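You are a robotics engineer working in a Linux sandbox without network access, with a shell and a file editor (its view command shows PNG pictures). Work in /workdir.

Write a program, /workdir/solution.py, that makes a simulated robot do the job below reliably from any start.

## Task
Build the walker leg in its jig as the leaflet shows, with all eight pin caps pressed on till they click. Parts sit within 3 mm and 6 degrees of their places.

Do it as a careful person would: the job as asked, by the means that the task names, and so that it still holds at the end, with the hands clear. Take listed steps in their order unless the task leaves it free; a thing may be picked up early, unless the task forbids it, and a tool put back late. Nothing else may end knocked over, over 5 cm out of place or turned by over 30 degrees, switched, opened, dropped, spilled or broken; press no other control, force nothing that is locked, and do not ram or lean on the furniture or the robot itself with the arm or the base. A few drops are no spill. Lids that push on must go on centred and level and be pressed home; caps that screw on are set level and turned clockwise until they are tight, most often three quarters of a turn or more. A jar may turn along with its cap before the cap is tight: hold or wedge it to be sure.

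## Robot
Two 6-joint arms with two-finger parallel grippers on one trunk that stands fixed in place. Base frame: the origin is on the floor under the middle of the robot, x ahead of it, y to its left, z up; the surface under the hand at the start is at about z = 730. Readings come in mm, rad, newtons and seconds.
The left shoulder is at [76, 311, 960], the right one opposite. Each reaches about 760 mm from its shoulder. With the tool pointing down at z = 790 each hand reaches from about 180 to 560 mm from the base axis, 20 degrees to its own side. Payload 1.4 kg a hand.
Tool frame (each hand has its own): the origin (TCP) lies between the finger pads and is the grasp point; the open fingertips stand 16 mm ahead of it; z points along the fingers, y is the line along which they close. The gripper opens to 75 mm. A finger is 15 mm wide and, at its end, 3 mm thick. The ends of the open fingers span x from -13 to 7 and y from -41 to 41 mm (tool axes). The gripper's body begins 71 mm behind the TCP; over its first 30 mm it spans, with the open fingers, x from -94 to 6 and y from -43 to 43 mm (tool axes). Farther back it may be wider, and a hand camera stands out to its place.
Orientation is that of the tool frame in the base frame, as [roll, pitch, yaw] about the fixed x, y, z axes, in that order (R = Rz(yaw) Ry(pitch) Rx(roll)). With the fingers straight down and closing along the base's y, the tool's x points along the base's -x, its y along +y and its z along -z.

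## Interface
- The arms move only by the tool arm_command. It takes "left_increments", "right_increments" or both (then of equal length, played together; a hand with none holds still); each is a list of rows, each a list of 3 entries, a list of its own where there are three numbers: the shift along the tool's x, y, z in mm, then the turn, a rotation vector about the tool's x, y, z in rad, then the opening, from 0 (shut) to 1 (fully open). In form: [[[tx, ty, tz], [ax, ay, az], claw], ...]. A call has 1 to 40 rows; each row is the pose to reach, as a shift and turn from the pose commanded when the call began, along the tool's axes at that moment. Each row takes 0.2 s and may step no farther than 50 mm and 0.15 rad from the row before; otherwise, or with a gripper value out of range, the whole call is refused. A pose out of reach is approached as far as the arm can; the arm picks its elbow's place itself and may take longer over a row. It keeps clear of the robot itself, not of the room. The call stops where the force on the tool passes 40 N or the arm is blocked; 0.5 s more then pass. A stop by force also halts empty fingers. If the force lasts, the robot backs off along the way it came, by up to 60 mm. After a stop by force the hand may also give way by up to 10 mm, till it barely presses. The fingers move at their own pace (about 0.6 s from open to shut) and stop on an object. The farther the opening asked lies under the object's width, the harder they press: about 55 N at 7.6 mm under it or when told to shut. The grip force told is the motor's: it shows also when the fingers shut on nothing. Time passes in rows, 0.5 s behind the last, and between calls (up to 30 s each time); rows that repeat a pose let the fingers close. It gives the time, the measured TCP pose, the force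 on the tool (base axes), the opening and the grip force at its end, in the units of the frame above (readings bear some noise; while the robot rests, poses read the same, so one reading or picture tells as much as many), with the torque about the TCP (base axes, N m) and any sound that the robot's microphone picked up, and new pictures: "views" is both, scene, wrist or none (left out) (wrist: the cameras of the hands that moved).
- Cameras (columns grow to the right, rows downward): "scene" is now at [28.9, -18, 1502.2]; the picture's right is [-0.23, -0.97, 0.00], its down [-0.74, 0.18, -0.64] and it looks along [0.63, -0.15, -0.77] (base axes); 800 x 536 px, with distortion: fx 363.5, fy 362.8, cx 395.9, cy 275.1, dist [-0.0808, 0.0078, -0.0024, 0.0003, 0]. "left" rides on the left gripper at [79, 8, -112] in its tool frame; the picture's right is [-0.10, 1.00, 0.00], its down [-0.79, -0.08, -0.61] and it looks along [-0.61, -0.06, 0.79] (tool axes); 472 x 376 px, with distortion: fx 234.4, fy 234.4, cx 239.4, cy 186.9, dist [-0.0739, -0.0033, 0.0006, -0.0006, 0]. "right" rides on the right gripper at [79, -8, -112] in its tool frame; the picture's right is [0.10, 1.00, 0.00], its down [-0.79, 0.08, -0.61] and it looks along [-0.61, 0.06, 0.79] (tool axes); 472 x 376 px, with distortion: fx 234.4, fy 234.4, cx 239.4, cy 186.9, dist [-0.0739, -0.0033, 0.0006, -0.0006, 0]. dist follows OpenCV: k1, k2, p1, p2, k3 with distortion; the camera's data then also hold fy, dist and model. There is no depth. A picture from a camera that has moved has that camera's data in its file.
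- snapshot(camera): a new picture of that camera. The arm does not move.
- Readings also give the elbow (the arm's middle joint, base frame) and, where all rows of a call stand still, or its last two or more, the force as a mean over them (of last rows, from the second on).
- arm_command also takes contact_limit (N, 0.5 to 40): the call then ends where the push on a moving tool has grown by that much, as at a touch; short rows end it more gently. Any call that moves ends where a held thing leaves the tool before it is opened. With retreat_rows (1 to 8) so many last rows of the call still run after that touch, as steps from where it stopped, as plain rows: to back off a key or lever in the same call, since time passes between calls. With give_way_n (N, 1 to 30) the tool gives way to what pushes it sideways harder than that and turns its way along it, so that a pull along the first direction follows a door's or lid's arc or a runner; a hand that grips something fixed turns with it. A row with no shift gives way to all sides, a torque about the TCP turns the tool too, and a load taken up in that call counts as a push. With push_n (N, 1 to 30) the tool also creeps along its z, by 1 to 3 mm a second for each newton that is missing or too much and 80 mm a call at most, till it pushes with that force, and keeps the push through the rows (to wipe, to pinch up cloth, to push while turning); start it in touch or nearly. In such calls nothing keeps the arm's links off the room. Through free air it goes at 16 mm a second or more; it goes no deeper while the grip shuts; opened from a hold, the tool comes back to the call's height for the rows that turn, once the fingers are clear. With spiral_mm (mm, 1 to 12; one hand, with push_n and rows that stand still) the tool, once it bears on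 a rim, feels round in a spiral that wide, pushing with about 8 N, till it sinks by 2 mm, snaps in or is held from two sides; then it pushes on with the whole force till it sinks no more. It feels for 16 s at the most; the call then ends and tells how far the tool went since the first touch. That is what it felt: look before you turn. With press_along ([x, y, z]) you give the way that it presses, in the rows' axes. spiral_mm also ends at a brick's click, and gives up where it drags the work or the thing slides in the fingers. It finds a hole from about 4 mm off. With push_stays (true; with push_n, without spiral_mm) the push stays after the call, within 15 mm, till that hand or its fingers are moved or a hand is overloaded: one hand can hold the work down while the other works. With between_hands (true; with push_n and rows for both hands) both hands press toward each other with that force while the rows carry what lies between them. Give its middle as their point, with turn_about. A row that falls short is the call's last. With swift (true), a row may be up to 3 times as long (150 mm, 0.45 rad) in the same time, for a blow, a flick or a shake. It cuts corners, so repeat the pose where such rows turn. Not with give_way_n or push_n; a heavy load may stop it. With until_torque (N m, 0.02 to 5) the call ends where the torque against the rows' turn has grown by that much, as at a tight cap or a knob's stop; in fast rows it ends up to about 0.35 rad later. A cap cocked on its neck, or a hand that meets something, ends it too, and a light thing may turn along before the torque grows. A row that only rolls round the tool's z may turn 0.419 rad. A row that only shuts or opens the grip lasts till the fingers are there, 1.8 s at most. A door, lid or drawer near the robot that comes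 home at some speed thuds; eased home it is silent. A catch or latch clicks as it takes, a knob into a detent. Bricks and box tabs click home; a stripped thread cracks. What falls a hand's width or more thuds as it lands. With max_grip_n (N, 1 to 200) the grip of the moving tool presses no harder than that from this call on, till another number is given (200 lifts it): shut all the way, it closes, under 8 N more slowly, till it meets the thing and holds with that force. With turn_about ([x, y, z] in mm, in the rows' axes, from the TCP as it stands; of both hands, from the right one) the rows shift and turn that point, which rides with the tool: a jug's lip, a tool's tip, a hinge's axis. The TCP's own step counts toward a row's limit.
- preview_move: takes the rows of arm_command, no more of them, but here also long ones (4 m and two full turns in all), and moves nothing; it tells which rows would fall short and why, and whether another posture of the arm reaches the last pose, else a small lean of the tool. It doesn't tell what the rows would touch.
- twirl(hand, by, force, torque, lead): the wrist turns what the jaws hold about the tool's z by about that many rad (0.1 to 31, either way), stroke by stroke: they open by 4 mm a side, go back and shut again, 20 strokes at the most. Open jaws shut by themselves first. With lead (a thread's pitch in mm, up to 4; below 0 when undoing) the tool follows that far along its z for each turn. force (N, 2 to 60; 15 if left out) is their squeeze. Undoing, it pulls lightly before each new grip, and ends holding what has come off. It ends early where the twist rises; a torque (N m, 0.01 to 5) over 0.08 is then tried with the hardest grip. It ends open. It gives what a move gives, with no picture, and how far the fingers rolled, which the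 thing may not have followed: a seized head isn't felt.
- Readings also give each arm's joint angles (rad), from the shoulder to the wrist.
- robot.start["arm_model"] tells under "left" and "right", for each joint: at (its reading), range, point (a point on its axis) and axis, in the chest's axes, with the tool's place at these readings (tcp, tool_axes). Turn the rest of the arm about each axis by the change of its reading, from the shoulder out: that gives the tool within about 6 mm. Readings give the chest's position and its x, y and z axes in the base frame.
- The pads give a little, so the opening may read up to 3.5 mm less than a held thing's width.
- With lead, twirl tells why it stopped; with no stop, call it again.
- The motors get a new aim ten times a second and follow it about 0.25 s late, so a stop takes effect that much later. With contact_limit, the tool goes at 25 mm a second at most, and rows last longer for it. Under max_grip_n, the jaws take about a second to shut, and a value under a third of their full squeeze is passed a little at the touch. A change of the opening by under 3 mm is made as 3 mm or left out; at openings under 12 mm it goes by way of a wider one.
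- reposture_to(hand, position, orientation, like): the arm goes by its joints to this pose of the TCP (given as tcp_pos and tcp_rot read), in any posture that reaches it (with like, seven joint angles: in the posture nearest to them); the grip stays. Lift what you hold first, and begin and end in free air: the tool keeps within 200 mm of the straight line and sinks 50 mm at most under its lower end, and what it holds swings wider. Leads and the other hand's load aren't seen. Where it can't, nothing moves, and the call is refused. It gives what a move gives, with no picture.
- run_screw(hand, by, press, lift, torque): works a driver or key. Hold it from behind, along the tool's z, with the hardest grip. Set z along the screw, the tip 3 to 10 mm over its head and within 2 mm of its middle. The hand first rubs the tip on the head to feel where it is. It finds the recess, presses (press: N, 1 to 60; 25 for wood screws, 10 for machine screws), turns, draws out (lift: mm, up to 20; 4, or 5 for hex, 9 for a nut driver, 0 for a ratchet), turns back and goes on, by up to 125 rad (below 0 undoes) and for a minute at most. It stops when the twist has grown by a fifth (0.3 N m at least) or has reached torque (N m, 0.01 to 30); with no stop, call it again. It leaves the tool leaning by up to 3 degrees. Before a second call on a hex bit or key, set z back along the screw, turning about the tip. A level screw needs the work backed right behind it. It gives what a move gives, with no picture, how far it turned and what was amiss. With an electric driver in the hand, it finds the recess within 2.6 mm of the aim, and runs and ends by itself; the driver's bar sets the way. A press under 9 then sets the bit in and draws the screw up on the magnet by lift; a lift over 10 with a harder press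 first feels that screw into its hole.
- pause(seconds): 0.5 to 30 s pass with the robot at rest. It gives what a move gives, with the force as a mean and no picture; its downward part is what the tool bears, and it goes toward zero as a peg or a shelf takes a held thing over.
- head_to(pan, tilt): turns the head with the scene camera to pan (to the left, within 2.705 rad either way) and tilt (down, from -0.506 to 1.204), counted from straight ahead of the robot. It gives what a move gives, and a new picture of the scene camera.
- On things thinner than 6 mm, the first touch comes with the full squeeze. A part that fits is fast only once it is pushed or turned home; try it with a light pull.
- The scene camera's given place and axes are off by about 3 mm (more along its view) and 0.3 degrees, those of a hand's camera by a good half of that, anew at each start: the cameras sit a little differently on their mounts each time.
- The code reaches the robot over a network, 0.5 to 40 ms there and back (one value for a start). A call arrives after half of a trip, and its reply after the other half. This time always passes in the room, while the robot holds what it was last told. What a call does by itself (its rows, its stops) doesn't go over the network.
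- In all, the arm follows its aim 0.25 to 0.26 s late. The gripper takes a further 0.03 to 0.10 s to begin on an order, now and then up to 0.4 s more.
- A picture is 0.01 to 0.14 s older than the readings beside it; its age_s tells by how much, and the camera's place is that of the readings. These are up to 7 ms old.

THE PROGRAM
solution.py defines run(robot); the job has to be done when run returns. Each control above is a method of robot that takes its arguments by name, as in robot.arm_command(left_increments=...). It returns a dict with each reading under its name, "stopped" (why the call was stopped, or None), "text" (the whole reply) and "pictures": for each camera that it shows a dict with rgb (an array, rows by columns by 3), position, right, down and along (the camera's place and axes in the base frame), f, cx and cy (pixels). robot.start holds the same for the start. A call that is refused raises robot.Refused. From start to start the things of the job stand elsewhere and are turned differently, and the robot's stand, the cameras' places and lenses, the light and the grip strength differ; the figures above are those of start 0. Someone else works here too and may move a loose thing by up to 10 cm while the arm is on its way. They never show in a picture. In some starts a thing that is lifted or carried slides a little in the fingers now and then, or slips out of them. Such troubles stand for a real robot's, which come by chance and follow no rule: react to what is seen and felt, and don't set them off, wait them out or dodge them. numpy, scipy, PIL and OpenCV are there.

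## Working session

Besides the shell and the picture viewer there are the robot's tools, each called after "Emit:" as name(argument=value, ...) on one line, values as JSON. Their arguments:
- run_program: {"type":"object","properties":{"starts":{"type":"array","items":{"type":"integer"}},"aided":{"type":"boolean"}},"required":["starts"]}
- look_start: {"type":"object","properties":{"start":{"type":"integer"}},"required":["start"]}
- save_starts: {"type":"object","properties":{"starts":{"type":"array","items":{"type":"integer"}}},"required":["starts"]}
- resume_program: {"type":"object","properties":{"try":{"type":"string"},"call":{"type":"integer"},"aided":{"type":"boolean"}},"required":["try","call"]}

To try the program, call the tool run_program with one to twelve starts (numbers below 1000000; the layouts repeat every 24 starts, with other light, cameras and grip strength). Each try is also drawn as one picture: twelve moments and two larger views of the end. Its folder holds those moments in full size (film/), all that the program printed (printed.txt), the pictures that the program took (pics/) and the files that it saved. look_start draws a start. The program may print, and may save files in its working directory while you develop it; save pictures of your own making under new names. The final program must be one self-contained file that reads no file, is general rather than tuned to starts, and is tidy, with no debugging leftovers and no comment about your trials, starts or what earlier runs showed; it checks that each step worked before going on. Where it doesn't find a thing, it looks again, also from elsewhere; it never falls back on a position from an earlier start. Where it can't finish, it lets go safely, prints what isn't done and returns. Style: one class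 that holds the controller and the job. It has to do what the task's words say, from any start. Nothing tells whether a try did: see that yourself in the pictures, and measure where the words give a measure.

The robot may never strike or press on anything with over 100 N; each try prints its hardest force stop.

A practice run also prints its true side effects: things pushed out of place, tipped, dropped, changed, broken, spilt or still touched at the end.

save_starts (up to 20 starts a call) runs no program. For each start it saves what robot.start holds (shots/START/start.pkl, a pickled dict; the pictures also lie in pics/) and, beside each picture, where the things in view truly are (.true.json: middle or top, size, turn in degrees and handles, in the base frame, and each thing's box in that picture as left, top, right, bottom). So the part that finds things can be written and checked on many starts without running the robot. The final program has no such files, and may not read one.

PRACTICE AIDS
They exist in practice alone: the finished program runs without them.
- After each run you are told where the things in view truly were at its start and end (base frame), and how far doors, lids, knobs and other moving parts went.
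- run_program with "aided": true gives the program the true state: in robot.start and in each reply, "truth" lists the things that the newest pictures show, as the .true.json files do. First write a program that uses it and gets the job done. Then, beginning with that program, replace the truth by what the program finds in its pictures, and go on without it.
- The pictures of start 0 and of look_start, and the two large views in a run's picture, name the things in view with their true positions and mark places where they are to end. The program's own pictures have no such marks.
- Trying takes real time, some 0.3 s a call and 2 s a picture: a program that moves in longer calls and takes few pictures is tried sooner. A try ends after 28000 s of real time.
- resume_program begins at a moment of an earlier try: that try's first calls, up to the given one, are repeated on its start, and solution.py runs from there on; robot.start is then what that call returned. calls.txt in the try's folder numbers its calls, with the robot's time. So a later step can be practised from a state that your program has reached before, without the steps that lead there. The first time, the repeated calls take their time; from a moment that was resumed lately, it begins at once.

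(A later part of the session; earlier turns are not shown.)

```bash
cd /workdir; wc -l src/*; cat src/80_planning*
```

```text
   234 src/10_geo.py
    99 src/20_shapes.py
   216 src/30_vision.py
   228 src/40_plan.py
   328 src/45_survey.py
    40 src/55_entry.py
   176 src/60_arms.py
   341 src/70_seeing.py
   195 src/80_planning.py
   375 src/90_steps.py
  2232 total

    # ------------------------------------------------------------ planning

    def open_seats(self, name):
        return [seat for seat in self.seats if seat.name == name and seat.place is None]

    def relief(self, without=None, floor=0.0):
        """The heights of all on the table; what is beside and behind the board, as the leaflet, is taken to be tall."""
        def box(x, y):
            return grid(x, y)[[0, 2, 3, 1]]

        if self.board is None:
            return relief_of([(box((150, 950), (-750, 750)), BOARD + 50)])
        sure = [thing for thing in self.loose if thing.merit > CREDIBLE[thing.name] + 0.1 or thing is without]
        bodies = [(SHAPES['board'], self.board), *self.standing()]
        bodies += [(thing.kind.body, thing.T) for thing in sure if thing is not without]
        patches = [patch for body, T in bodies for patch in patches_of(body, T)]
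        parts = np.vstack([apply(thing.T, thing.kind.body.hull) for thing in sure] + [self.board[:3, 3]])
        back = max(patches[0][0][:, 0].max() + 60, parts[:, 0].max() + 18)
        for side in (1, -1):
            edge = max((side * patches[0][0][:, 1]).max() + 70, (side * parts[:, 1]).max() + 35)
            patches.append((box((150, 950), (side * edge, side * 750)), TABLE + 40))
        patches += [(box((back + rise / 2, 950), (-750, 750)), TABLE + rise + 20) for rise in range(0, 240, 20)]
        return relief_of(patches + [(box((150, 950), (-750, 750)), floor)] * (floor > 0))

    def grasp_costs(self, arm, relief, places, grasps, widths, rise, care=1.0, slack=0.0, press=0.0):
        """For each grasp, its least cost over the places that the part may have, and the number of that place."""
        costs = np.full((len(places), len(grasps)), np.inf)
        for batch in batches(np.argwhere(places[:, 2, :3] @ grasps[:, :3, 2].T < -0.5), 5000):
            T = places[batch[:, 0]] @ grasps[batch[:, 1]]
            cost = posture_cost(arm.side, arm.error, T, rise, care)
            keep = np.isfinite(cost) & (apply(T, [(1, 0, 16)])[:, 0, 2] + slack > TABLE)
            (i, j), T, cost = batch[keep].T, T[keep], cost[keep]
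            for bad in self.shunned:
                turned, moved = 3 - (T[:, :3, :3] * bad[:3, :3]).sum((1, 2)), norm(T[:, :3, 3] - bad[:3, 3])
                cost += 2.5 * np.exp(-turned / 0.3 - (moved / 25) ** 2)
            cost += 3 * trunk_hides((T @ arm.mount)[:, :3, 3] + 13 * Z, T[:, :3, 3])
            costs[i, j] = cost + room_cost(relief, T, widths[j], slack, press)
        return costs.min(0), costs.argmin(0)

    def homes(self, kind):
        """All the poses in the jig's frame that a part of a kind may still be given, and the seat of each."""
        pairs = [(seat.T @ S, seat) for seat in self.open_seats(kind.name) for S in kind.symmetries]
        return np.array([T for T, _ in pairs]), [seat for _, seat in pairs]

    def goal_costs(self, arm, relief, kind, grasps, widths):
        """For each grasp, the least cost of seating a part with it, and the number of the home for that."""
        places = shifted(self.jig @ self.homes(kind)[0], SOLE_PROUD * Z * (kind.name == 'sole'))
        costs, k = self.grasp_costs(arm, relief, places, grasps, widths, 45, 1.5, 3.0 if arm.held else 0.0)
        lean = np.arccos(np.clip(-(places[k] @ grasps)[:, 2, 2], -1, 1))
        return costs + (np.maximum(lean - STEEPEST_FIT, 0) / 0.1) ** 2, k

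    def spots(self, relief, kind):
        """Poses on the board, in several turns, round which there is room for a part."""
        p = grid(np.arange(260, 620, 20), np.arange(-340, 341, 20), [BOARD])
        free = self.bare & (np.abs(at(relief.sharp, relief_pixels(CELLS)) - BOARD) < 0.5)
        distances = cv2.distanceTransform(np.uint8(free), cv2.DIST_L2, 3)
        room = CELL * at(distances, (p[:, 1::-1] - CELLS[0, 0, ::-1]) / CELL)
        p = p[room > min(kind.radius + (30 if kind.name == 'cap' else 10), room.max() - 6)]
        return pose(p[::len(p) // 30 + 1, None], about(2, HEADINGS)).reshape(-1, 4, 4)

    def route(self, kind, holds, relief, direct=True):
        """Chooses among the holds (arm, grasps, widths, costs) and says where the part goes next, or gives None.

        The plan holds the arm, the number of the grasp, and either a seat and the part's pose in the jig's frame
        or no seat and the pose in which the part is laid down to be gripped anew.
        """
        best, detour = Record(cost=np.inf), REGRASP_COST * (1 + self.regrasps)
        homes, seats = self.homes(kind)
        for arm, grasps, widths, costs in holds if direct else ():
            cost, k = self.goal_costs(arm, relief, kind, grasps, widths)
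            i = (cost + costs).argmin()
            if cost[i] + costs[i] < best.cost:
                best = Record(cost=cost[i] + costs[i], arm=arm, index=i, place=homes[k[i]], seat=seats[k[i]])
        if best.cost < detour + min(hold[3].min() for hold in holds):
            return best
        spots = self.spots(relief, kind)
        finals = [(arm, kind.costs + self.goal_costs(arm, relief, kind, kind.grasps, kind.widths)[0])
                  for arm in self.arms]
        symmetries = kind.symmetries[:1] if kind.name == 'cap' else kind.symmetries

        def at_spots(arm, attitude, grasps, widths, costs, slack=0.0):
            """The cheapest grasp at each spot, and its cost."""
            costs = costs + room_cost(FLAT, attitude @ grasps, widths, slack)
            few = cheapest_of_each_turn(grasps, costs)
            if not len(few):
                return np.zeros(len(spots), int), np.full(len(spots), np.inf)
            cost = posture_cost(arm.side, arm.error, spots[:, None] @ (attitude @ grasps[few]), 45) + costs[few]
            return few[cost.argmin(1)], cost.min(1)

        onward = {}
        for release, rest, penalty in kind.lays:
            key = rest.tobytes()
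            if key not in onward:
                ahead = np.min([at_spots(arm, rest @ S, kind.grasps, kind.widths, costs)[1]
                                for arm, costs in finals for S in symmetries], 0)
                onward[key] = np.minimum(ahead, 30 + 10 * (rest[2, 2] < 0.5) + norm(spots[:, :2, 3] - [380, 0]) / 50)
            for arm, grasps, widths, costs in holds:
                raised, slack = shifted(release, 1.5 * Z), 3.0 if arm.held else 0.0
                index, cost = at_spots(arm, raised, grasps, widths, costs, slack)
                cost += onward[key] + penalty + detour
                for j in np.argsort(cost)[:40]:
                    if cost[j] >= best.cost:
                        break
                    if np.isfinite(room_cost(relief, spots[j] @ raised @ grasps[index[j]], widths[index[j]], slack)):
                        best = Record(cost=cost[j], arm=arm, index=index[j], seat=None,
                                      place=spots[j] @ raised, rest=spots[j] @ rest)
        return best if best.cost < np.inf else None

    def plan_pick(self, thing):
        """The route for a loose part, with the tool's pose on it and the width between the fingers."""
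        kind, relief, best = thing.kind, self.relief(thing), None
        for makeshift in (False, True):
            if best and best.cost < 22:
                break
            grasps, widths, costs = makeshifts(kind) if makeshift else (kind.grasps, kind.widths, kind.costs)
            places, holds, tools = thing.T @ kind.symmetries, [], {}
            for arm in self.arms:
                cost, place = self.grasp_costs(arm, relief, places, grasps, widths, 40, press=3.0 * makeshift)
                k = np.flatnonzero(np.isfinite(cost))
                if len(k):
                    price = cost[k] + costs[k] + 4 * makeshift + 0.7 * (arm is not self.busy)
                    holds.append((arm, grasps[k], widths[k], price))
                    tools[arm.name] = places[place[k]] @ grasps[k], widths[k]
            plan = self.route(kind, holds, relief, not makeshift) if holds else None
            if plan and not (best and best.cost < plan.cost):
                best, plan.makeshift = plan, makeshift
                plan.tool, plan.width = (a[plan.index] for a in tools[plan.arm.name])
                tight = cramped(relief, plan.tool, plan.width + AMPLE_PLAY)
                plan.opening = plan.width + (TIGHT_PLAY if tight else AMPLE_PLAY)
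        return best

    def plan_touch(self, arms, stations):
        """How the shut fingertips best reach all stations (point, relief): cost, arm and tool pose about the point."""
        R = tool_turn(*grid(HEADINGS, (-0.15, 0, 0.2, 0.4, 0.6, 0.75), (-0.5, -0.2, 0, 0.2, 0.5)).T)
        tips = np.outer(1.25 - 5.75 * np.clip(5 * R[:, 2, 0], -1, 1), X) + 16 * Z
        hands, shut = pose(R=R) @ pose(-tips), np.full(len(R), 4 - TIGHT_PLAY)
        costs = np.array([sum(self.grasp_costs(arm, relief, pose(point)[None], hands, shut, 40, 2.0)[0]
                              for point, relief in stations) for arm in arms])
        i, j = np.unravel_index(costs.argmin(), costs.shape)
        return Record(cost=costs[i, j], arm=arms[i], hand=hands[j])

    def shifts(self, thing, relief):
        """Shifts over free ground after which a part could be taken, each with its pose then; the best first."""
        kind, options = thing.kind, []
        grasps, widths, costs = (a[::7] for a in makeshifts(kind))
        points = apply(thing.T, kind.body.points[::3])
        ceiling = TABLE if points[:, 2].min() < TABLE + 4 and np.abs(thing.T[2, :3]).max() > 0.99 else BOARD
        rests = kind.rests + [kind.rests[0] @ S for S in kind.symmetries]
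        rest = max((rest[:3, :3] for rest in rests), key=lambda R: R[2] @ thing.T[2, :3])
        level = rot(np.cross(thing.T[:3, :3] @ rest[2], Z)) @ thing.T[:3, :3]
        others = [item.xy for item in self.loose + [lead for lead in self.leads if lead.score > 0.5]
                  if norm(item.xy - thing.xy) > 20]
        for shift in grid((-70, -35, -14, 0, 14, 24), (-190, -110, -50, -14, 0, 14, 50, 110, 190), [0]):
            T = shifted(resting(kind.body, level), (*(thing.xy + shift[:2]), 0))
            outline = apply(T, kind.body.hull)[:, :2]
            on_board = beyond(self.board, BOARD_SIZE, T[:2, 3]).max() < -8
            beside = (beyond(self.board, BOARD_SIZE, outline).max(1).min() > 3
                      and outline[:, 0].min() > self.board[0, 3] - BOARD_SIZE[1] / 2)
            swept = points + np.linspace(0, 1, 16)[:, None, None] * shift
            if norm(shift) and (on_board or beside) and at(relief.sharp, relief_pixels(swept[8:])).max() < ceiling + 1:
                T = shifted(T, (BOARD if on_board else TABLE) * Z)
                cost = np.min([self.grasp_costs(arm, relief, T @ kind.symmetries, grasps, widths, 40, press=3.0)[0]
                               + costs for arm in self.arms])
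                cost += 4 * sum(norm(swept[..., :2] - xy).min() < 12 for xy in others)
                options.append((cost + abs(norm(shift) - 45) / 60, shift, T))
        return [(shift, T) for cost, shift, T in sorted(options, key=lambda option: option[0]) if cost < np.inf]

    def contacts(self, thing, shift, T):
        """Where the fingertips may start and end to shift a part to T, and how hard they press down on the way.

        They drag it by its top, and onto the board only by a place that is over the board; or push it from behind.
        """
        centre, points = apply(thing.T, [thing.kind.centre])[0], apply(thing.T, thing.kind.body.points)
        heights, way, drags = apply(T, thing.kind.body.hull)[:, 2], unit(shift), []
        for offset in DRAG_SPOTS.get(thing.name, ()):
            spot = centre + thing.T[:3, :3] @ offset
            spot[2] = points[norm((points - spot)[:, :2]) < 9, 2].max()
            if heights.min() < BOARD - 1 or beyond(self.board, BOARD_SIZE, spot[:2]).max() < -2:
                drags.append((spot, np.r_[(spot + shift)[:2], heights.max()], DRAG_FORCE))
        band = points[np.abs((points - centre) @ np.cross(Z, way)) < 6]
        rear = centre + way * ((band - centre) @ way).min()
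        rear[2] = max(band[(band - rear) @ way < 6, 2].min(), heights.min()) + 3
        pushes = [(rear - room * way, rear + shift, 0.0) for room in (10, 18)]
        return pushes + drags if thing.name == 'cap' else drags + pushes

    def plan_shove(self, thing):
        """A touch, with a start and an end, by which the fingertips move a part to where it can be taken; or None."""
        whole, without = self.relief(), self.relief(thing)
        for shift, T in self.shifts(thing, without):
            for start, end, press in self.contacts(thing, shift, T):
                stations = [(start + Z, without), (end + Z, without)] if press else [(start, whole), (end, without)]
                touch = self.plan_touch(self.arms, stations)
                if touch.cost < np.inf:
                    return Record(arm=touch.arm, hand=touch.hand, start=start, end=end, press=press, rest=T)
```

```bash
cd /workdir; cat strip.sh; ./strip.sh; wc solution.py; awk 'length>120' solution.py | wc -l; python3 -m py_compile solution.py && echo ok; cp solution.py final_v3.py; python3 -c "
import random
random.seed(77)
for lay in range(24):
    print(lay, random.randrange(5000,41000)*24+lay, end='; ')
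"
```

```text
#!/bin/bash
cd /workdir; cat src/[0-9]*.py | grep -v 'self\.log(\|# DEBUG' > solution.py; python3 -c "import ast;ast.parse(open('solution.py').read())"
  2198  15200 115140 solution.py
0
ok
0 517488; 1 632593; 2 430346; 3 498243; 4 423748; 5 300965; 6 579774; 7 869047; 8 494048; 9 348801; 10 907402; 11 123827; 12 560316; 13 164605; 14 901958; 15 391599; 16 420784; 17 917945; 18 731154; 19 407635; 20 641396; 21 625653; 22 304510; 23 257135; 
```

Emit:
run_program(starts=[517488,632593,430346,498243,423748,300965,579774,869047,494048,348801,907402,123827])

```text
start 517488: the program ran to its end; ended at 973 s after 554 calls; force stops 0; side effects: none; picture: runs/045_start517488/film.png
truly, at the start (base frame, mm): leg jig middle [442.0, -42.0, 751.0], turned -90.0 degrees; hip block middle [334.0, 77.0, 758.0], turned 4.0 degrees; knee block middle [648.0, 297.0, 756.0], turned 85.0 degrees; foot block middle [628.0, 143.0, 758.0], turned 134.0 degrees; foot sole middle [527.0, 194.0, 750.0], turned 15.0 degrees; thigh link middle [377.0, 289.0, 746.0], turned -168.0 degrees; thigh link middle [464.0, 197.0, 746.0], turned -92.0 degrees; shin link middle [380.0, 201.0, 746.0], turned -140.0 degrees; shin link middle [571.0, -203.0, 746.0], turned -116.0 degrees; pin cap middle [634.0, -219.0, 748.0], turned 152.0 degrees; pin cap middle [525.0, -125.0, 748.0], turned 178.0 degrees; pin cap middle [494.0, -234.0, 748.0], turned -1.0 degrees; pin cap middle [527.0, 84.0, 748.0], turned 103.0 degrees; pin cap middle [580.0, -287.0, 748.0], turned 31.0 degrees; pin cap middle [591.0, -331.0, 748.0], turned 89.0 degrees; pin cap middle [547.0, 2.0, 748.0], turned 53.0 degrees
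truly, at the end (base frame, mm): leg jig middle [442.0, -42.0, 751.0], turned -90.0 degrees; hip block middle [431.0, 61.0, 771.0], turned -90.0 degrees; knee block middle [457.0, -38.0, 771.0], turned 90.0 degrees; foot block middle [444.0, -147.0, 771.0], turned -90.0 degrees; foot sole middle [444.0, -167.0, 763.0], turned -91.0 degrees; thigh link middle [461.0, 12.0, 775.0], turned 110.0 degrees; thigh link middle [428.0, 12.0, 775.0], turned -70.0 degrees; shin link middle [427.0, -95.0, 775.0], turned 73.0 degrees; shin link middle [461.0, -95.0, 775.0], turned -107.0 degrees; pin cap middle [414.0, -138.0, 785.0], turned 145.0 degrees; pin cap middle [440.0, -23.0, 785.0], turned 30.0 degrees; pin cap middle [474.0, -53.0, 785.0], turned -131.0 degrees; pin cap middle [474.0, -23.0, 785.0], turned -136.0 degrees; pin cap middle [449.0, 47.0, 785.0], turned -155.0 degrees; pin cap middle [440.0, -53.0, 785.0], turned -13.0 degrees; pin cap middle [415.0, 47.0, 785.0], turned 127.0 degrees
Setback: the foot did not go in.
Setback: the cap did not go in.
Setback: the cap did not go in.
Setback: the cap did not go in.
Setback: the cap did not go in.
The leg is built and all eight caps clicked.

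start 632593: the program ran to its end; ended at 780 s after 455 calls; force stops 0; side effects: none; picture: runs/045_start632593/film.png
truly, at the start (base frame, mm): leg jig middle [442.0, 8.0, 751.0], turned -90.0 degrees; hip block middle [541.0, 207.0, 758.0], turned -107.0 degrees; knee block middle [621.0, 272.0, 758.0], turned -177.0 degrees; foot block middle [550.0, 351.0, 758.0], turned 76.0 degrees; foot sole middle [612.0, -8.0, 750.0], turned -63.0 degrees; thigh link middle [344.0, 110.0, 746.0], turned -71.0 degrees; thigh link middle [449.0, 351.0, 746.0], turned 37.0 degrees; shin link middle [433.0, 253.0, 746.0], turned -85.0 degrees; shin link middle [485.0, -337.0, 746.0], turned 13.0 degrees; pin cap middle [576.0, 48.0, 748.0], turned -121.0 degrees; pin cap middle [311.0, -230.0, 736.0], turned -179.0 degrees; pin cap middle [547.0, -68.0, 748.0], turned -34.0 degrees; pin cap middle [376.0, -300.0, 748.0], turned -139.0 degrees; pin cap middle [636.0, -196.0, 748.0], turned -136.0 degrees; pin cap middle [356.0, -339.0, 748.0], turned -46.0 degrees; pin cap middle [590.0, -162.0, 748.0], turned -115.0 degrees
truly, at the end (base frame, mm): leg jig middle [442.0, 8.0, 751.0], turned -90.0 degrees; hip block middle [431.0, 111.0, 771.0], turned -90.0 degrees; knee block middle [457.0, 12.0, 771.0], turned 89.0 degrees; foot block middle [443.0, -98.0, 771.0], turned -90.0 degrees; foot sole middle [444.0, -118.0, 763.0], turned -90.0 degrees; thigh link middle [427.0, 62.0, 775.0], turned -70.0 degrees; thigh link middle [461.0, 62.0, 775.0], turned -70.0 degrees; shin link middle [427.0, -46.0, 775.0], turned -107.0 degrees; shin link middle [461.0, -46.0, 775.0], turned 73.0 degrees; pin cap middle [474.0, 27.0, 785.0], turned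 -76.0 degrees; pin cap middle [440.0, -3.0, 785.0], turned -44.0 degrees; pin cap middle [440.0, 27.0, 785.0], turned -25.0 degrees; pin cap middle [414.0, -89.0, 785.0], turned -30.0 degrees; pin cap middle [448.0, 97.0, 785.0], turned -121.0 degrees; pin cap middle [448.0, -89.0, 785.0], turned 74.0 degrees; pin cap middle [474.0, -3.0, 785.0], turned 38.0 degrees
Setback: the cap did not go in.
The leg is built and all eight caps clicked.

start 430346: the program ran to its end; ended at 1547 s after 718 calls; force stops 0; side effects: none; picture: runs/045_start430346/film.png
truly, at the start (base frame, mm): leg jig middle [492.0, -42.0, 751.0], turned -90.0 degrees; knee block middle [668.0, 288.0, 758.0], turned 135.0 degrees; foot block middle [359.0, 55.0, 754.0], turned 180.0 degrees; foot sole middle [633.0, -182.0, 750.0], turned 162.0 degrees; thigh link middle [541.0, 191.0, 746.0], turned 68.0 degrees; thigh link middle [423.0, 304.0, 746.0], turned 177.0 degrees; shin link middle [431.0, 263.0, 746.0], turned 10.0 degrees; shin link middle [693.0, -304.0, 745.0], turned -143.0 degrees; pin cap middle [424.0, -319.0, 748.0], turned -166.0 degrees; pin cap middle [545.0, -299.0, 748.0], turned 69.0 degrees; pin cap middle [376.0, -73.0, 748.0], turned -139.0 degrees; pin cap middle [374.0, -166.0, 748.0], turned 53.0 degrees; pin cap middle [377.0, -408.0, 736.0], turned 112.0 degrees; pin cap middle [575.0, -363.0, 748.0], turned 142.0 degrees; pin cap middle [466.0, -274.0, 748.0], turned 58.0 degrees; pin cap middle [674.0, -68.0, 748.0], turned -113.0 degrees
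truly, at the end (base frame, mm): leg jig middle [492.0, -42.0, 751.0], turned -90.0 degrees; hip block middle [481.0, 60.0, 771.0], turned -90.0 degrees; knee block middle [507.0, -38.0, 771.0], turned 89.0 degrees; foot block middle [494.0, -148.0, 771.0], turned -90.0 degrees; foot sole middle [494.0, -168.0, 763.0], turned -90.0 degrees; thigh link middle [511.0, 12.0, 775.0], turned -69.0 degrees; thigh link middle [477.0, 12.0, 775.0], turned 111.0 degrees; shin link middle [477.0, -95.0, 775.0], turned 73.0 degrees; shin link middle [511.0, -96.0, 775.0], turned -107.0 degrees; pin cap middle [524.0, -53.0, 785.0], turned 135.0 degrees; pin cap middle [464.0, -139.0, 785.0], turned 178.0 degrees; pin cap middle [464.0, 47.0, 785.0], turned -111.0 degrees; pin cap middle [525.0, -23.0, 785.0], turned 127.0 degrees; pin cap middle [490.0, -53.0, 785.0], turned -23.0 degrees; pin cap middle [491.0, -23.0, 785.0], turned -178.0 degrees; pin cap middle [498.0, -139.0, 785.0], turned 3.0 degrees
Setback: the sole did not go in.
Setback: the sole did not go in.
Setback: the thigh did not go in.
Setback: the cap did not go in.
Setback: the cap did not go in.
Setback: the cap did not go in.
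Setback: the cap is not in the fingers as it should be.
Setback: there is no way to take the cap.
Setback: there is no way to take the cap.
Setback: there is no way to take the cap.
Setback: there is no way to take the cap.
Setback: there is no way to take the cap.
Setback: there is no way to take the cap.
Setback: there is no way to take the cap.
Setback: there is no way to take the cap.
Setback: there is no way to take the cap.
Setback: there is no way to take the cap.
Setback: there is no way to take the cap.
Setback: there is no way to take the cap.
Setback: there is no way to take the cap.
Setback: there is no way to take the cap.
Setback: there is no way to take the cap.
Setback: there is no way to take the cap.
Setback: there is no way to take the cap.
Setback: there is no way to take the cap.
Setback: there is no way to take the cap.
Not done: cap.

start 498243: the program ran to its end; ended at 831 s after 489 calls; force stops 0; side effects: none; picture: runs/045_start498243/film.png
truly, at the start (base frame, mm): leg jig middle [342.0, 0.0, 751.0], turned -84.0 degrees; hip block middle [532.0, 105.0, 758.0], turned -58.0 degrees; knee block middle [596.0, 293.0, 757.0], turned -35.0 degrees; foot block middle [266.0, 220.0, 758.0], turned -32.0 degrees; foot sole middle [556.0, -17.0, 750.0], turned -68.0 degrees; thigh link middle [281.0, 320.0, 746.0], turned 13.0 degrees; thigh link middle [473.0, 203.0, 746.0], turned -83.0 degrees; shin link middle [472.0, 335.0, 746.0], turned -178.0 degrees; shin link middle [541.0, -97.0, 746.0], turned 25.0 degrees; pin cap middle [262.0, -309.0, 736.0], turned -1.0 degrees; pin cap middle [455.0, -40.0, 748.0], turned 51.0 degrees; pin cap middle [322.0, -339.0, 748.0], turned -117.0 degrees; pin cap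 middle [362.0, -308.0, 748.0], turned 146.0 degrees; pin cap middle [533.0, -222.0, 748.0], turned -32.0 degrees; pin cap middle [293.0, -191.0, 748.0], turned 73.0 degrees; pin cap middle [516.0, -282.0, 748.0], turned 40.0 degrees
truly, at the end (base frame, mm): leg jig middle [342.0, 0.0, 751.0], turned -84.0 degrees; hip block middle [320.0, 100.0, 771.0], turned -84.0 degrees; knee block middle [357.0, 5.0, 771.0], turned 96.0 degrees; foot block middle [355.0, -106.0, 771.0], turned -83.0 degrees; foot sole middle [358.0, -126.0, 763.0], turned -83.0 degrees; thigh link middle [322.0, 51.0, 775.0], turned -64.0 degrees; thigh link middle [355.0, 55.0, 775.0], turned 116.0 degrees; shin link middle [367.0, -53.0, 775.0], turned 79.0 degrees; shin link middle [333.0, -56.0, 775.0], turned 80.0 degrees; pin cap middle [372.0, 22.0, 785.0], turned -54.0 degrees; pin cap middle [305.0, 85.0, 785.0], turned 63.0 degrees; pin cap middle [339.0, 89.0, 785.0], turned 178.0 degrees; pin cap middle [338.0, 18.0, 785.0], turned 81.0 degrees; pin cap middle [375.0, -8.0, 785.0], turned -127.0 degrees; pin cap middle [359.0, -97.0, 785.0], turned -20.0 degrees; pin cap middle [342.0, -12.0, 785.0], turned -25.0 degrees
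Setback: the fingers met something beside the hip.
The leg is built and all eight caps clicked.

start 423748: the program ran to its end; ended at 807 s after 495 calls; force stops 0; side effects: none; picture: runs/045_start423748/film.png
truly, at the start (base frame, mm): leg jig middle [392.0, -92.0, 751.0], turned -90.0 degrees; hip block middle [480.0, 281.0, 753.0], turned -102.0 degrees; knee block middle [557.0, 141.0, 758.0], turned -100.0 degrees; foot block middle [568.0, 2.0, 758.0], turned -119.0 degrees; foot sole middle [423.0, -349.0, 750.0], turned 124.0 degrees; thigh link middle [288.0, 147.0, 746.0], turned 64.0 degrees; thigh link middle [370.0, 231.0, 746.0], turned 4.0 degrees; shin link middle [462.0, 177.0, 746.0], turned 79.0 degrees; shin link middle [532.0, -219.0, 746.0], turned 61.0 degrees; pin cap middle [259.0, -368.0, 736.0], turned 177.0 degrees; pin cap middle [294.0, -411.0, 748.0], turned -155.0 degrees; pin cap middle [525.0, -292.0, 748.0], turned 33.0 degrees; pin cap middle [530.0, -392.0, 748.0], turned -33.0 degrees; pin cap middle [587.0, -166.0, 748.0], turned 74.0 degrees; pin cap middle [284.0, -248.0, 748.0], turned 120.0 degrees; pin cap middle [331.0, -459.0, 736.0], turned -52.0 degrees
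truly, at the end (base frame, mm): leg jig middle [392.0, -92.0, 751.0], turned -90.0 degrees; hip block middle [381.0, 10.0, 771.0], turned -90.0 degrees; knee block middle [407.0, -88.0, 771.0], turned -91.0 degrees; foot block middle [393.0, -198.0, 771.0], turned -90.0 degrees; foot sole middle [394.0, -218.0, 763.0], turned -90.0 degrees; thigh link middle [377.0, -38.0, 775.0], turned -69.0 degrees; thigh link middle [411.0, -38.0, 775.0], turned -69.0 degrees; shin link middle [377.0, -146.0, 775.0], turned 73.0 degrees; shin link middle [411.0, -146.0, 775.0], turned 73.0 degrees; pin cap middle [390.0, -73.0, 785.0], turned -79.0 degrees; pin cap middle [390.0, -103.0, 785.0], turned 28.0 degrees; pin cap middle [364.0, -189.0, 785.0], turned 34.0 degrees; pin cap middle [364.0, -3.0, 785.0], turned -21.0 degrees; pin cap middle [398.0, -189.0, 785.0], turned 0.0 degrees; pin cap middle [398.0, -3.0, 785.0], turned 154.0 degrees; pin cap middle [424.0, -73.0, 785.0], turned -23.0 degrees
Setback: the thigh did not go in.
Setback: the thigh did not go in.
Setback: the thigh did not go in.
Setback: the shin did not go in.
Setback: the cap is not where it was.
The leg is built and all eight caps clicked.

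start 300965: the program ran to its end; ended at 744 s after 452 calls; force stops 0; side effects: none; picture: runs/045_start300965/film.png
truly, at the start (base frame, mm): leg jig middle [392.0, -92.0, 751.0], turned -90.0 degrees; hip block middle [440.0, 119.0, 758.0], turned -95.0 degrees; knee block middle [553.0, 128.0, 758.0], turned 30.0 degrees; foot block middle [554.0, 10.0, 758.0], turned -122.0 degrees; foot sole middle [430.0, -372.0, 750.0], turned -149.0 degrees; thigh link middle [334.0, 241.0, 746.0], turned 174.0 degrees; thigh link middle [426.0, 277.0, 743.0], turned -72.0 degrees; shin link middle [272.0, 141.0, 746.0], turned -75.0 degrees; shin link middle [554.0, -339.0, 746.0], turned -70.0 degrees; pin cap middle [307.0, -230.0, 748.0], turned 67.0 degrees; pin cap middle [501.0, -148.0, 748.0], turned -22.0 degrees; pin cap middle [345.0, -399.0, 748.0], turned 25.0 degrees; pin cap middle [270.0, -386.0, 748.0], turned -164.0 degrees; pin cap middle [301.0, -201.0, 748.0], turned -7.0 degrees; pin cap middle [529.0, -415.0, 748.0], turned -111.0 degrees; pin cap middle [319.0, -338.0, 748.0], turned 178.0 degrees
truly, at the end (base frame, mm): leg jig middle [392.0, -92.0, 751.0], turned -90.0 degrees; hip block middle [381.0, 11.0, 771.0], turned -90.0 degrees; knee block middle [407.0, -88.0, 771.0], turned 90.0 degrees; foot block middle [394.0, -199.0, 771.0], turned -90.0 degrees; foot sole middle [394.0, -219.0, 763.0], turned -90.0 degrees; thigh link middle [411.0, -38.0, 775.0], turned 110.0 degrees; thigh link middle [377.0, -38.0, 775.0], turned 110.0 degrees; shin link middle [411.0, -146.0, 775.0], turned -107.0 degrees; shin link middle [377.0, -146.0, 775.0], turned -106.0 degrees; pin cap middle [424.0, -103.0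, 785.0], turned 85.0 degrees; pin cap middle [399.0, -190.0, 785.0], turned -10.0 degrees; pin cap middle [398.0, -3.0, 785.0], turned -35.0 degrees; pin cap middle [424.0, -73.0, 785.0], turned -91.0 degrees; pin cap middle [390.0, -103.0, 785.0], turned 10.0 degrees; pin cap middle [390.0, -73.0, 785.0], turned -78.0 degrees; pin cap middle [365.0, -190.0, 785.0], turned 76.0 degrees
Setback: the sole did not go in.
The leg is built and all eight caps clicked.

start 579774: the program ran to its end; ended at 977 s after 562 calls; force stops 0; side effects: none; picture: runs/045_start579774/film.png
truly, at the start (base frame, mm): leg jig middle [442.0, -42.0, 751.0], turned -90.0 degrees; hip block middle [515.0, 326.0, 754.0], turned 179.0 degrees; knee block middle [549.0, 219.0, 758.0], turned -7.0 degrees; foot block middle [652.0, 0.0, 754.0], turned -7.0 degrees; foot sole middle [634.0, 108.0, 750.0], turned 6.0 degrees; thigh link middle [291.0, 252.0, 734.0], turned 87.0 degrees; thigh link middle [530.0, 147.0, 746.0], turned 23.0 degrees; shin link middle [333.0, 110.0, 746.0], turned -75.0 degrees; shin link middle [503.0, -325.0, 746.0], turned 163.0 degrees; pin cap middle [553.0, -151.0, 748.0], turned -146.0 degrees; pin cap middle [343.0, -118.0, 748.0], turned -98.0 degrees; pin cap middle [617.0, -332.0, 748.0], turned 136.0 degrees; pin cap middle [616.0, -148.0, 748.0], turned -144.0 degrees; pin cap middle [524.0, -375.0, 748.0], turned -97.0 degrees; pin cap middle [352.0, -188.0, 748.0], turned 64.0 degrees; pin cap middle [549.0, -92.0, 748.0], turned -143.0 degrees
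truly, at the end (base frame, mm): leg jig middle [442.0, -42.0, 751.0], turned -90.0 degrees; hip block middle [431.0, 61.0, 771.0], turned -90.0 degrees; knee block middle [457.0, -38.0, 771.0], turned 90.0 degrees; foot block middle [444.0, -148.0, 771.0], turned -90.0 degrees; foot sole middle [444.0, -168.0, 763.0], turned -90.0 degrees; thigh link middle [428.0, 12.0, 775.0], turned 110.0 degrees; thigh link middle [461.0, 12.0, 775.0], turned -70.0 degrees; shin link middle [427.0, -96.0, 775.0], turned -107.0 degrees; shin link middle [461.0, -96.0, 775.0], turned -107.0 degrees; pin cap middle [414.0, 47.0, 785.0], turned 38.0 degrees; pin cap middle [440.0, -53.0, 785.0], turned -73.0 degrees; pin cap middle [474.0, -23.0, 785.0], turned 167.0 degrees; pin cap middle [448.0, 47.0, 785.0], turned -137.0 degrees; pin cap middle [440.0, -23.0, 785.0], turned 37.0 degrees; pin cap middle [448.0, -139.0, 785.0], turned -174.0 degrees; pin cap middle [474.0, -53.0, 785.0], turned -134.0 degrees
Setback: the shin is not where it was.
Setback: the cap did not go in.
Setback: the cap did not go in.
Setback: the cap did not go in.
Setback: the cap did not go in.
Setback: the cap did not go in.
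The leg is built and all eight caps clicked.

start 869047: the program ran to its end; ended at 959 s after 547 calls; force stops 0; side effects: none; picture: runs/045_start869047/film.png
truly, at the start (base frame, mm): leg jig middle [392.0, -42.0, 751.0], turned -90.0 degrees; hip block middle [564.0, 325.0, 755.0], turned 31.0 degrees; knee block middle [424.0, 320.0, 756.0], turned 40.0 degrees; foot block middle [545.0, 52.0, 758.0], turned -56.0 degrees; foot sole middle [255.0, -67.0, 738.0], turned 87.0 degrees; thigh link middle [361.0, 193.0, 746.0], turned -172.0 degrees; thigh link middle [273.0, 55.0, 746.0], turned -144.0 degrees; shin link middle [256.0, 258.0, 740.0], turned -102.0 degrees; shin link middle [517.0, -309.0, 746.0], turned -80.0 degrees; pin cap middle [532.0, -115.0, 748.0], turned -48.0 degrees; pin cap middle [403.0, -380.0, 748.0], turned 34.0 degrees; pin cap middle [548.0, -187.0, 748.0], turned -117.0 degrees; pin cap middle [281.0, -312.0, 748.0], turned 87.0 degrees; pin cap middle [454.0, -281.0, 748.0], turned 77.0 degrees; pin cap middle [342.0, -354.0, 748.0], turned 17.0 degrees; pin cap middle [600.0, -132.0, 736.0], turned -11.0 degrees
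truly, at the end (base frame, mm): leg jig middle [392.0, -42.0, 751.0], turned -90.0 degrees; hip block middle [381.0, 61.0, 771.0], turned -90.0 degrees; knee block middle [407.0, -38.0, 771.0], turned 90.0 degrees; foot block middle [394.0, -148.0, 771.0], turned -90.0 degrees; foot sole middle [394.0, -168.0, 763.0], turned -90.0 degrees; thigh link middle [411.0, 12.0, 775.0], turned 110.0 degrees; thigh link middle [378.0, 12.0, 775.0], turned 110.0 degrees; shin link middle [377.0, -96.0, 775.0], turned 73.0 degrees; shin link middle [411.0, -96.0, 775.0], turned 73.0 degrees; pin cap middle [398.0, -139.0, 785.0], turned -104.0 degrees; pin cap middle [424.0, -23.0, 785.0], turned -112.0 degrees; pin cap middle [424.0, -53.0, 785.0], turned 47.0 degrees; pin cap middle [398.0, 47.0, 785.0], turned 179.0 degrees; pin cap middle [390.0, -23.0, 785.0], turned -102.0 degrees; pin cap middle [364.0, 47.0, 785.0], turned 123.0 degrees; pin cap middle [364.0, -139.0, 785.0], turned 48.0 degrees
Setback: the hip is not where it was.
Setback: stopped in row 4 (left hand): the held thing left the tool; the commanded pose is now the measured one.
Setback: the shin did not go in.
Setback: the cap is not where it was.
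The leg is built and all eight caps clicked.

start 494048: the program ran to its end; ended at 790 s after 469 calls; force stops 0; side effects: none; picture: runs/045_start494048/film.png
truly, at the start (base frame, mm): leg jig middle [342.0, 58.0, 751.0], turned -90.0 degrees; hip block middle [517.0, 187.0, 758.0], turned -154.0 degrees; knee block middle [473.0, 429.0, 754.0], turned -156.0 degrees; foot block middle [333.0, 401.0, 758.0], turned -83.0 degrees; foot sole middle [228.0, 92.0, 750.0], turned 77.0 degrees; thigh link middle [416.0, 320.0, 746.0], turned 84.0 degrees; thigh link middle [538.0, 72.0, 746.0], turned -85.0 degrees; shin link middle [285.0, 271.0, 746.0], turned -150.0 degrees; shin link middle [561.0, -136.0, 734.0], turned -89.0 degrees; pin cap middle [248.0, 162.0, 748.0], turned 171.0 degrees; pin cap middle [422.0, -286.0, 748.0], turned 99.0 degrees; pin cap middle [502.0, -71.0, 748.0], turned -76.0 degrees; pin cap middle [259.0, -284.0, 748.0], turned 157.0 degrees; pin cap middle [230.0, -143.0, 748.0], turned 36.0 degrees; pin cap middle [224.0, -88.0, 748.0], turned 167.0 degrees; pin cap middle [248.0, 43.0, 748.0], turned -12.0 degrees
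truly, at the end (base frame, mm): leg jig middle [342.0, 58.0, 751.0], turned -90.0 degrees; hip block middle [331.0, 161.0, 771.0], turned -90.0 degrees; knee block middle [357.0, 62.0, 771.0], turned -90.0 degrees; foot block middle [344.0, -48.0, 771.0], turned -90.0 degrees; foot sole middle [344.0, -68.0, 763.0], turned -90.0 degrees; thigh link middle [327.0, 112.0, 775.0], turned 110.0 degrees; thigh link middle [361.0, 112.0, 775.0], turned -69.0 degrees; shin link middle [361.0, 4.0, 775.0], turned 73.0 degrees; shin link middle [328.0, 4.0, 775.0], turned 73.0 degrees; pin cap middle [314.0, 147.0, 785.0], turned 117.0 degrees; pin cap middle [340.0, 77.0, 785.0], turned -125.0 degrees; pin cap middle [340.0, 47.0, 785.0], turned -118.0 degrees; pin cap middle [348.0, -39.0, 785.0], turned -141.0 degrees; pin cap middle [374.0, 77.0, 785.0], turned 142.0 degrees; pin cap middle [348.0, 147.0, 785.0], turned -99.0 degrees; pin cap middle [374.0, 47.0, 785.0], turned -7.0 degrees
Setback: the sole did not go in.
Setback: the cap did not go in.
The leg is built and all eight caps clicked.

start 348801: the program ran to its end; ended at 810 s after 470 calls; force stops 0; side effects: none; picture: runs/045_start348801/film.png
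truly, at the start (base frame, mm): leg jig middle [392.0, -92.0, 751.0], turned -90.0 degrees; hip block middle [584.0, -136.0, 758.0], turned 137.0 degrees; knee block middle [602.0, 204.0, 755.0], turned -124.0 degrees; foot block middle [534.0, 19.0, 758.0], turned -86.0 degrees; foot sole middle [604.0, -230.0, 739.0], turned 4.0 degrees; thigh link middle [334.0, 200.0, 746.0], turned 172.0 degrees; thigh link middle [453.0, 145.0, 746.0], turned 112.0 degrees; shin link middle [283.0, 9.0, 746.0], turned 83.0 degrees; shin link middle [530.0, -46.0, 746.0], turned 23.0 degrees; pin cap middle [275.0, -277.0, 748.0], turned 43.0 degrees; pin cap middle [351.0, -436.0, 748.0], turned -141.0 degrees; pin cap middle [358.0, -360.0, 748.0], turned 86.0 degrees; pin cap middle [527.0, -374.0, 748.0], turned 142.0 degrees; pin cap middle [398.0, -373.0, 748.0], turned -15.0 degrees; pin cap middle [452.0, -362.0, 748.0], turned 94.0 degrees; pin cap middle [496.0, -112.0, 748.0], turned -64.0 degrees
truly, at the end (base frame, mm): leg jig middle [392.0, -92.0, 751.0], turned -90.0 degrees; hip block middle [381.0, 10.0, 771.0], turned -90.0 degrees; knee block middle [407.0, -88.0, 771.0], turned -90.0 degrees; foot block middle [393.0, -198.0, 771.0], turned -90.0 degrees; foot sole middle [394.0, -218.0, 763.0], turned -90.0 degrees; thigh link middle [410.0, -39.0, 775.0], turned 110.0 degrees; thigh link middle [377.0, -38.0, 775.0], turned 110.0 degrees; shin link middle [410.0, -146.0, 775.0], turned 73.0 degrees; shin link middle [377.0, -146.0, 775.0], turned 73.0 degrees; pin cap middle [424.0, -103.0, 785.0], turned -49.0 degrees; pin cap middle [398.0, -3.0, 785.0], turned 147.0 degrees; pin cap middle [424.0, -73.0, 785.0], turned 5.0 degrees; pin cap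 middle [390.0, -73.0, 785.0], turned 42.0 degrees; pin cap middle [364.0, -189.0, 785.0], turned -105.0 degrees; pin cap middle [364.0, -3.0, 785.0], turned 35.0 degrees; pin cap middle [390.0, -103.0, 785.0], turned -139.0 degrees
The leg is built and all eight caps clicked.

start 907402: the program ran to its end; ended at 738 s after 451 calls; force stops 0; side effects: none; picture: runs/045_start907402/film.png
truly, at the start (base frame, mm): leg jig middle [442.0, -92.0, 751.0], turned -90.0 degrees; hip block middle [331.0, 36.0, 758.0], turned 50.0 degrees; knee block middle [572.0, 139.0, 758.0], turned -119.0 degrees; foot block middle [584.0, 19.0, 758.0], turned -86.0 degrees; foot sole middle [535.0, -191.0, 750.0], turned -169.0 degrees; thigh link middle [335.0, 175.0, 746.0], turned 40.0 degrees; thigh link middle [459.0, 111.0, 746.0], turned 172.0 degrees; shin link middle [466.0, 268.0, 744.0], turned 50.0 degrees; shin link middle [543.0, -413.0, 746.0], turned -151.0 degrees; pin cap middle [500.0, -309.0, 748.0], turned 169.0 degrees; pin cap middle [306.0, -456.0, 736.0], turned -51.0 degrees; pin cap middle [365.0, -271.0, 748.0], turned 168.0 degrees; pin cap middle [354.0, -453.0, 736.0], turned 124.0 degrees; pin cap middle [579.0, -341.0, 748.0], turned -11.0 degrees; pin cap middle [452.0, -459.0, 736.0], turned 63.0 degrees; pin cap middle [613.0, -243.0, 748.0], turned -29.0 degrees
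truly, at the end (base frame, mm): leg jig middle [442.0, -92.0, 751.0], turned -90.0 degrees; hip block middle [431.0, 10.0, 771.0], turned -90.0 degrees; knee block middle [457.0, -88.0, 771.0], turned -90.0 degrees; foot block middle [443.0, -198.0, 771.0], turned -90.0 degrees; foot sole middle [444.0, -218.0, 763.0], turned -90.0 degrees; thigh link middle [427.0, -38.0, 775.0], turned -70.0 degrees; thigh link middle [461.0, -39.0, 775.0], turned 110.0 degrees; shin link middle [427.0, -146.0, 775.0], turned -107.0 degrees; shin link middle [460.0, -146.0, 775.0], turned -107.0 degrees; pin cap middle [414.0, -3.0, 785.0], turned 107.0 degrees; pin cap middle [440.0, -103.0, 785.0], turned -128.0 degrees; pin cap middle [448.0, -189.0, 785.0], turned 71.0 degrees; pin cap middle [474.0, -103.0, 785.0], turned 138.0 degrees; pin cap middle [440.0, -73.0, 785.0], turned -103.0 degrees; pin cap middle [474.0, -73.0, 785.0], turned 108.0 degrees; pin cap middle [448.0, -3.0, 785.0], turned -84.0 degrees
The leg is built and all eight caps clicked.

start 123827: the program ran to its end; ended at 978 s after 581 calls; force stops 0; side effects: none; picture: runs/045_start123827/film.png
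truly, at the start (base frame, mm): leg jig middle [442.0, -42.0, 751.0], turned -90.0 degrees; hip block middle [514.0, 327.0, 754.0], turned 170.0 degrees; knee block middle [597.0, 289.0, 758.0], turned 166.0 degrees; foot block middle [562.0, 34.0, 758.0], turned 86.0 degrees; foot sole middle [581.0, -82.0, 750.0], turned -136.0 degrees; thigh link middle [370.0, 184.0, 746.0], turned -52.0 degrees; thigh link middle [348.0, 299.0, 746.0], turned -4.0 degrees; shin link middle [519.0, 207.0, 746.0], turned -91.0 degrees; shin link middle [410.0, -400.0, 741.0], turned 169.0 degrees; pin cap middle [639.0, -325.0, 748.0], turned 74.0 degrees; pin cap middle [554.0, -251.0, 748.0], turned 69.0 degrees; pin cap middle [346.0, -155.0, 748.0], turned 42.0 degrees; pin cap middle [652.0, -42.0, 736.0], turned -83.0 degrees; pin cap middle [490.0, -309.0, 748.0], turned 74.0 degrees; pin cap middle [525.0, -350.0, 748.0], turned 104.0 degrees; pin cap middle [492.0, -246.0, 748.0], turned 144.0 degrees
truly, at the end (base frame, mm): leg jig middle [442.0, -42.0, 751.0], turned -90.0 degrees; hip block middle [431.0, 60.0, 771.0], turned -90.0 degrees; knee block middle [457.0, -38.0, 771.0], turned 89.0 degrees; foot block middle [444.0, -149.0, 771.0], turned -90.0 degrees; foot sole middle [444.0, -169.0, 763.0], turned -90.0 degrees; thigh link middle [461.0, 12.0, 775.0], turned -69.0 degrees; thigh link middle [427.0, 12.0, 775.0], turned -69.0 degrees; shin link middle [427.0, -96.0, 775.0], turned -107.0 degrees; shin link middle [461.0, -96.0, 775.0], turned -107.0 degrees; pin cap middle [440.0, -23.0, 785.0], turned 82.0 degrees; pin cap middle [440.0, -53.0, 785.0], turned 158.0 degrees; pin cap middle [474.0, -23.0, 785.0], turned 58.0 degrees; pin cap middle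 [448.0, 47.0, 785.0], turned -132.0 degrees; pin cap middle [414.0, -139.0, 785.0], turned 107.0 degrees; pin cap middle [414.0, 47.0, 785.0], turned -152.0 degrees; pin cap middle [448.0, -140.0, 785.0], turned -169.0 degrees
Setback: the thigh did not go in.
Setback: stopped in row 2 (right hand): the held thing left the tool; the commanded pose is now the measured one.
Setback: the cap did not go in.
Setback: the cap did not go in.
Setback: the cap did not go in.
Setback: the fingers met something beside the cap.
The leg is built and all eight caps clicked.
```

```bash
cd /workdir; ls runs/045_start430346; ls runs/045_start430346/pics | wc -l; tail -130 runs/045_start430346/calls.txt | cut -c1-150 | head -135
```

```text
calls.txt
film
film.png
pics
printed.txt
solution.py
522
589 1038.6 s snapshot
590 1056.8 s arm_command
591 1056.8 s snapshot
592 1060.3 s arm_command
593 1060.3 s snapshot
594 1064.5 s arm_command
595 1064.5 s snapshot
596 1068.1 s arm_command
597 1068.1 s snapshot
598 1084.4 s arm_command
599 1084.5 s snapshot
600 1087.8 s arm_command
601 1087.8 s snapshot
602 1091.7 s arm_command
603 1091.7 s snapshot
604 1095.4 s arm_command
605 1095.4 s snapshot
606 1115.9 s arm_command
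607 1115.9 s snapshot
608 1119.0 s arm_command
609 1119.0 s snapshot
610 1123.2 s arm_command
611 1123.2 s snapshot
612 1127.0 s arm_command
613 1127.0 s snapshot
614 1147.1 s arm_command
615 1147.1 s snapshot
616 1150.5 s arm_command
617 1150.5 s snapshot
618 1154.2 s arm_command
619 1154.2 s snapshot
620 1158.0 s arm_command
621 1158.0 s snapshot
622 1178.3 s arm_command
623 1178.4 s snapshot
624 1181.9 s arm_command
625 1181.9 s snapshot
626 1185.6 s arm_command
627 1185.7 s snapshot
628 1189.4 s arm_command
629 1189.4 s snapshot
630 1207.5 s arm_command
631 1207.5 s snapshot
632 1211.2 s arm_command
633 1211.2 s snapshot
634 1214.9 s arm_command
635 1214.9 s snapshot
636 1218.6 s arm_command
637 1218.6 s snapshot
638 1238.6 s arm_command
639 1238.6 s snapshot
640 1241.9 s arm_command
641 1241.9 s snapshot
642 1245.6 s arm_command
643 1245.6 s snapshot
644 1249.3 s arm_command
645 1249.3 s snapshot
646 1267.3 s arm_command
647 1267.4 s snapshot
648 1270.6 s arm_command
649 1270.6 s snapshot
650 1274.3 s arm_command
651 1274.3 s snapshot
652 1278.0 s arm_command
653 1278.0 s snapshot
654 1297.9 s arm_command
655 1297.9 s snapshot
656 1301.2 s arm_command
657 1301.2 s snapshot
658 1305.0 s arm_command
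659 1305.0 s snapshot
660 1308.8 s arm_command
661 1308.8 s snapshot
662 1326.6 s arm_command
663 1326.6 s snapshot
664 1330.2 s arm_command
665 1330.2 s snapshot
666 1333.9 s arm_command
667 1333.9 s snapshot
668 1337.6 s arm_command
669 1337.6 s snapshot
670 1356.0 s arm_command
671 1356.0 s snapshot
672 1359.2 s arm_command
673 1359.2 s snapshot
674 1362.9 s arm_command
675 1362.9 s snapshot
676 1366.6 s arm_command
677 1366.6 s snapshot
678 1386.3 s arm_command
679 1386.3 s snapshot
680 1389.5 s arm_command
681 1389.5 s snapshot
682 1393.2 s arm_command
683 1393.2 s snapshot
684 1397.0 s arm_command
685 1397.0 s snapshot
686 1418.7 s arm_command
687 1418.7 s snapshot
688 1421.8 s arm_command
689 1421.9 s snapshot
690 1425.6 s arm_command
691 1425.6 s snapshot
692 1430.6 s arm_command
693 1430.6 s snapshot
694 1449.1 s arm_command
695 1449.1 s snapshot
696 1452.5 s arm_command
697 1452.5 s snapshot
698 1456.2 s arm_command
699 1456.3 s snapshot
700 1460.0 s arm_command
701 1460.0 s snapshot
702 1479.5 s arm_command
703 1479.5 s snapshot
704 1482.8 s arm_command
705 1482.8 s snapshot
706 1486.5 s arm_command
707 1486.5 s snapshot
708 1491.2 s arm_command
709 1491.2 s snapshot
710 1511.9 s arm_command
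711 1511.9 s snapshot
712 1515.5 s arm_command
713 1515.5 s snapshot
714 1519.5 s arm_command
715 1519.5 s snapshot
716 1523.2 s arm_command
717 1523.2 s snapshot
718 1546.8 s arm_command
```

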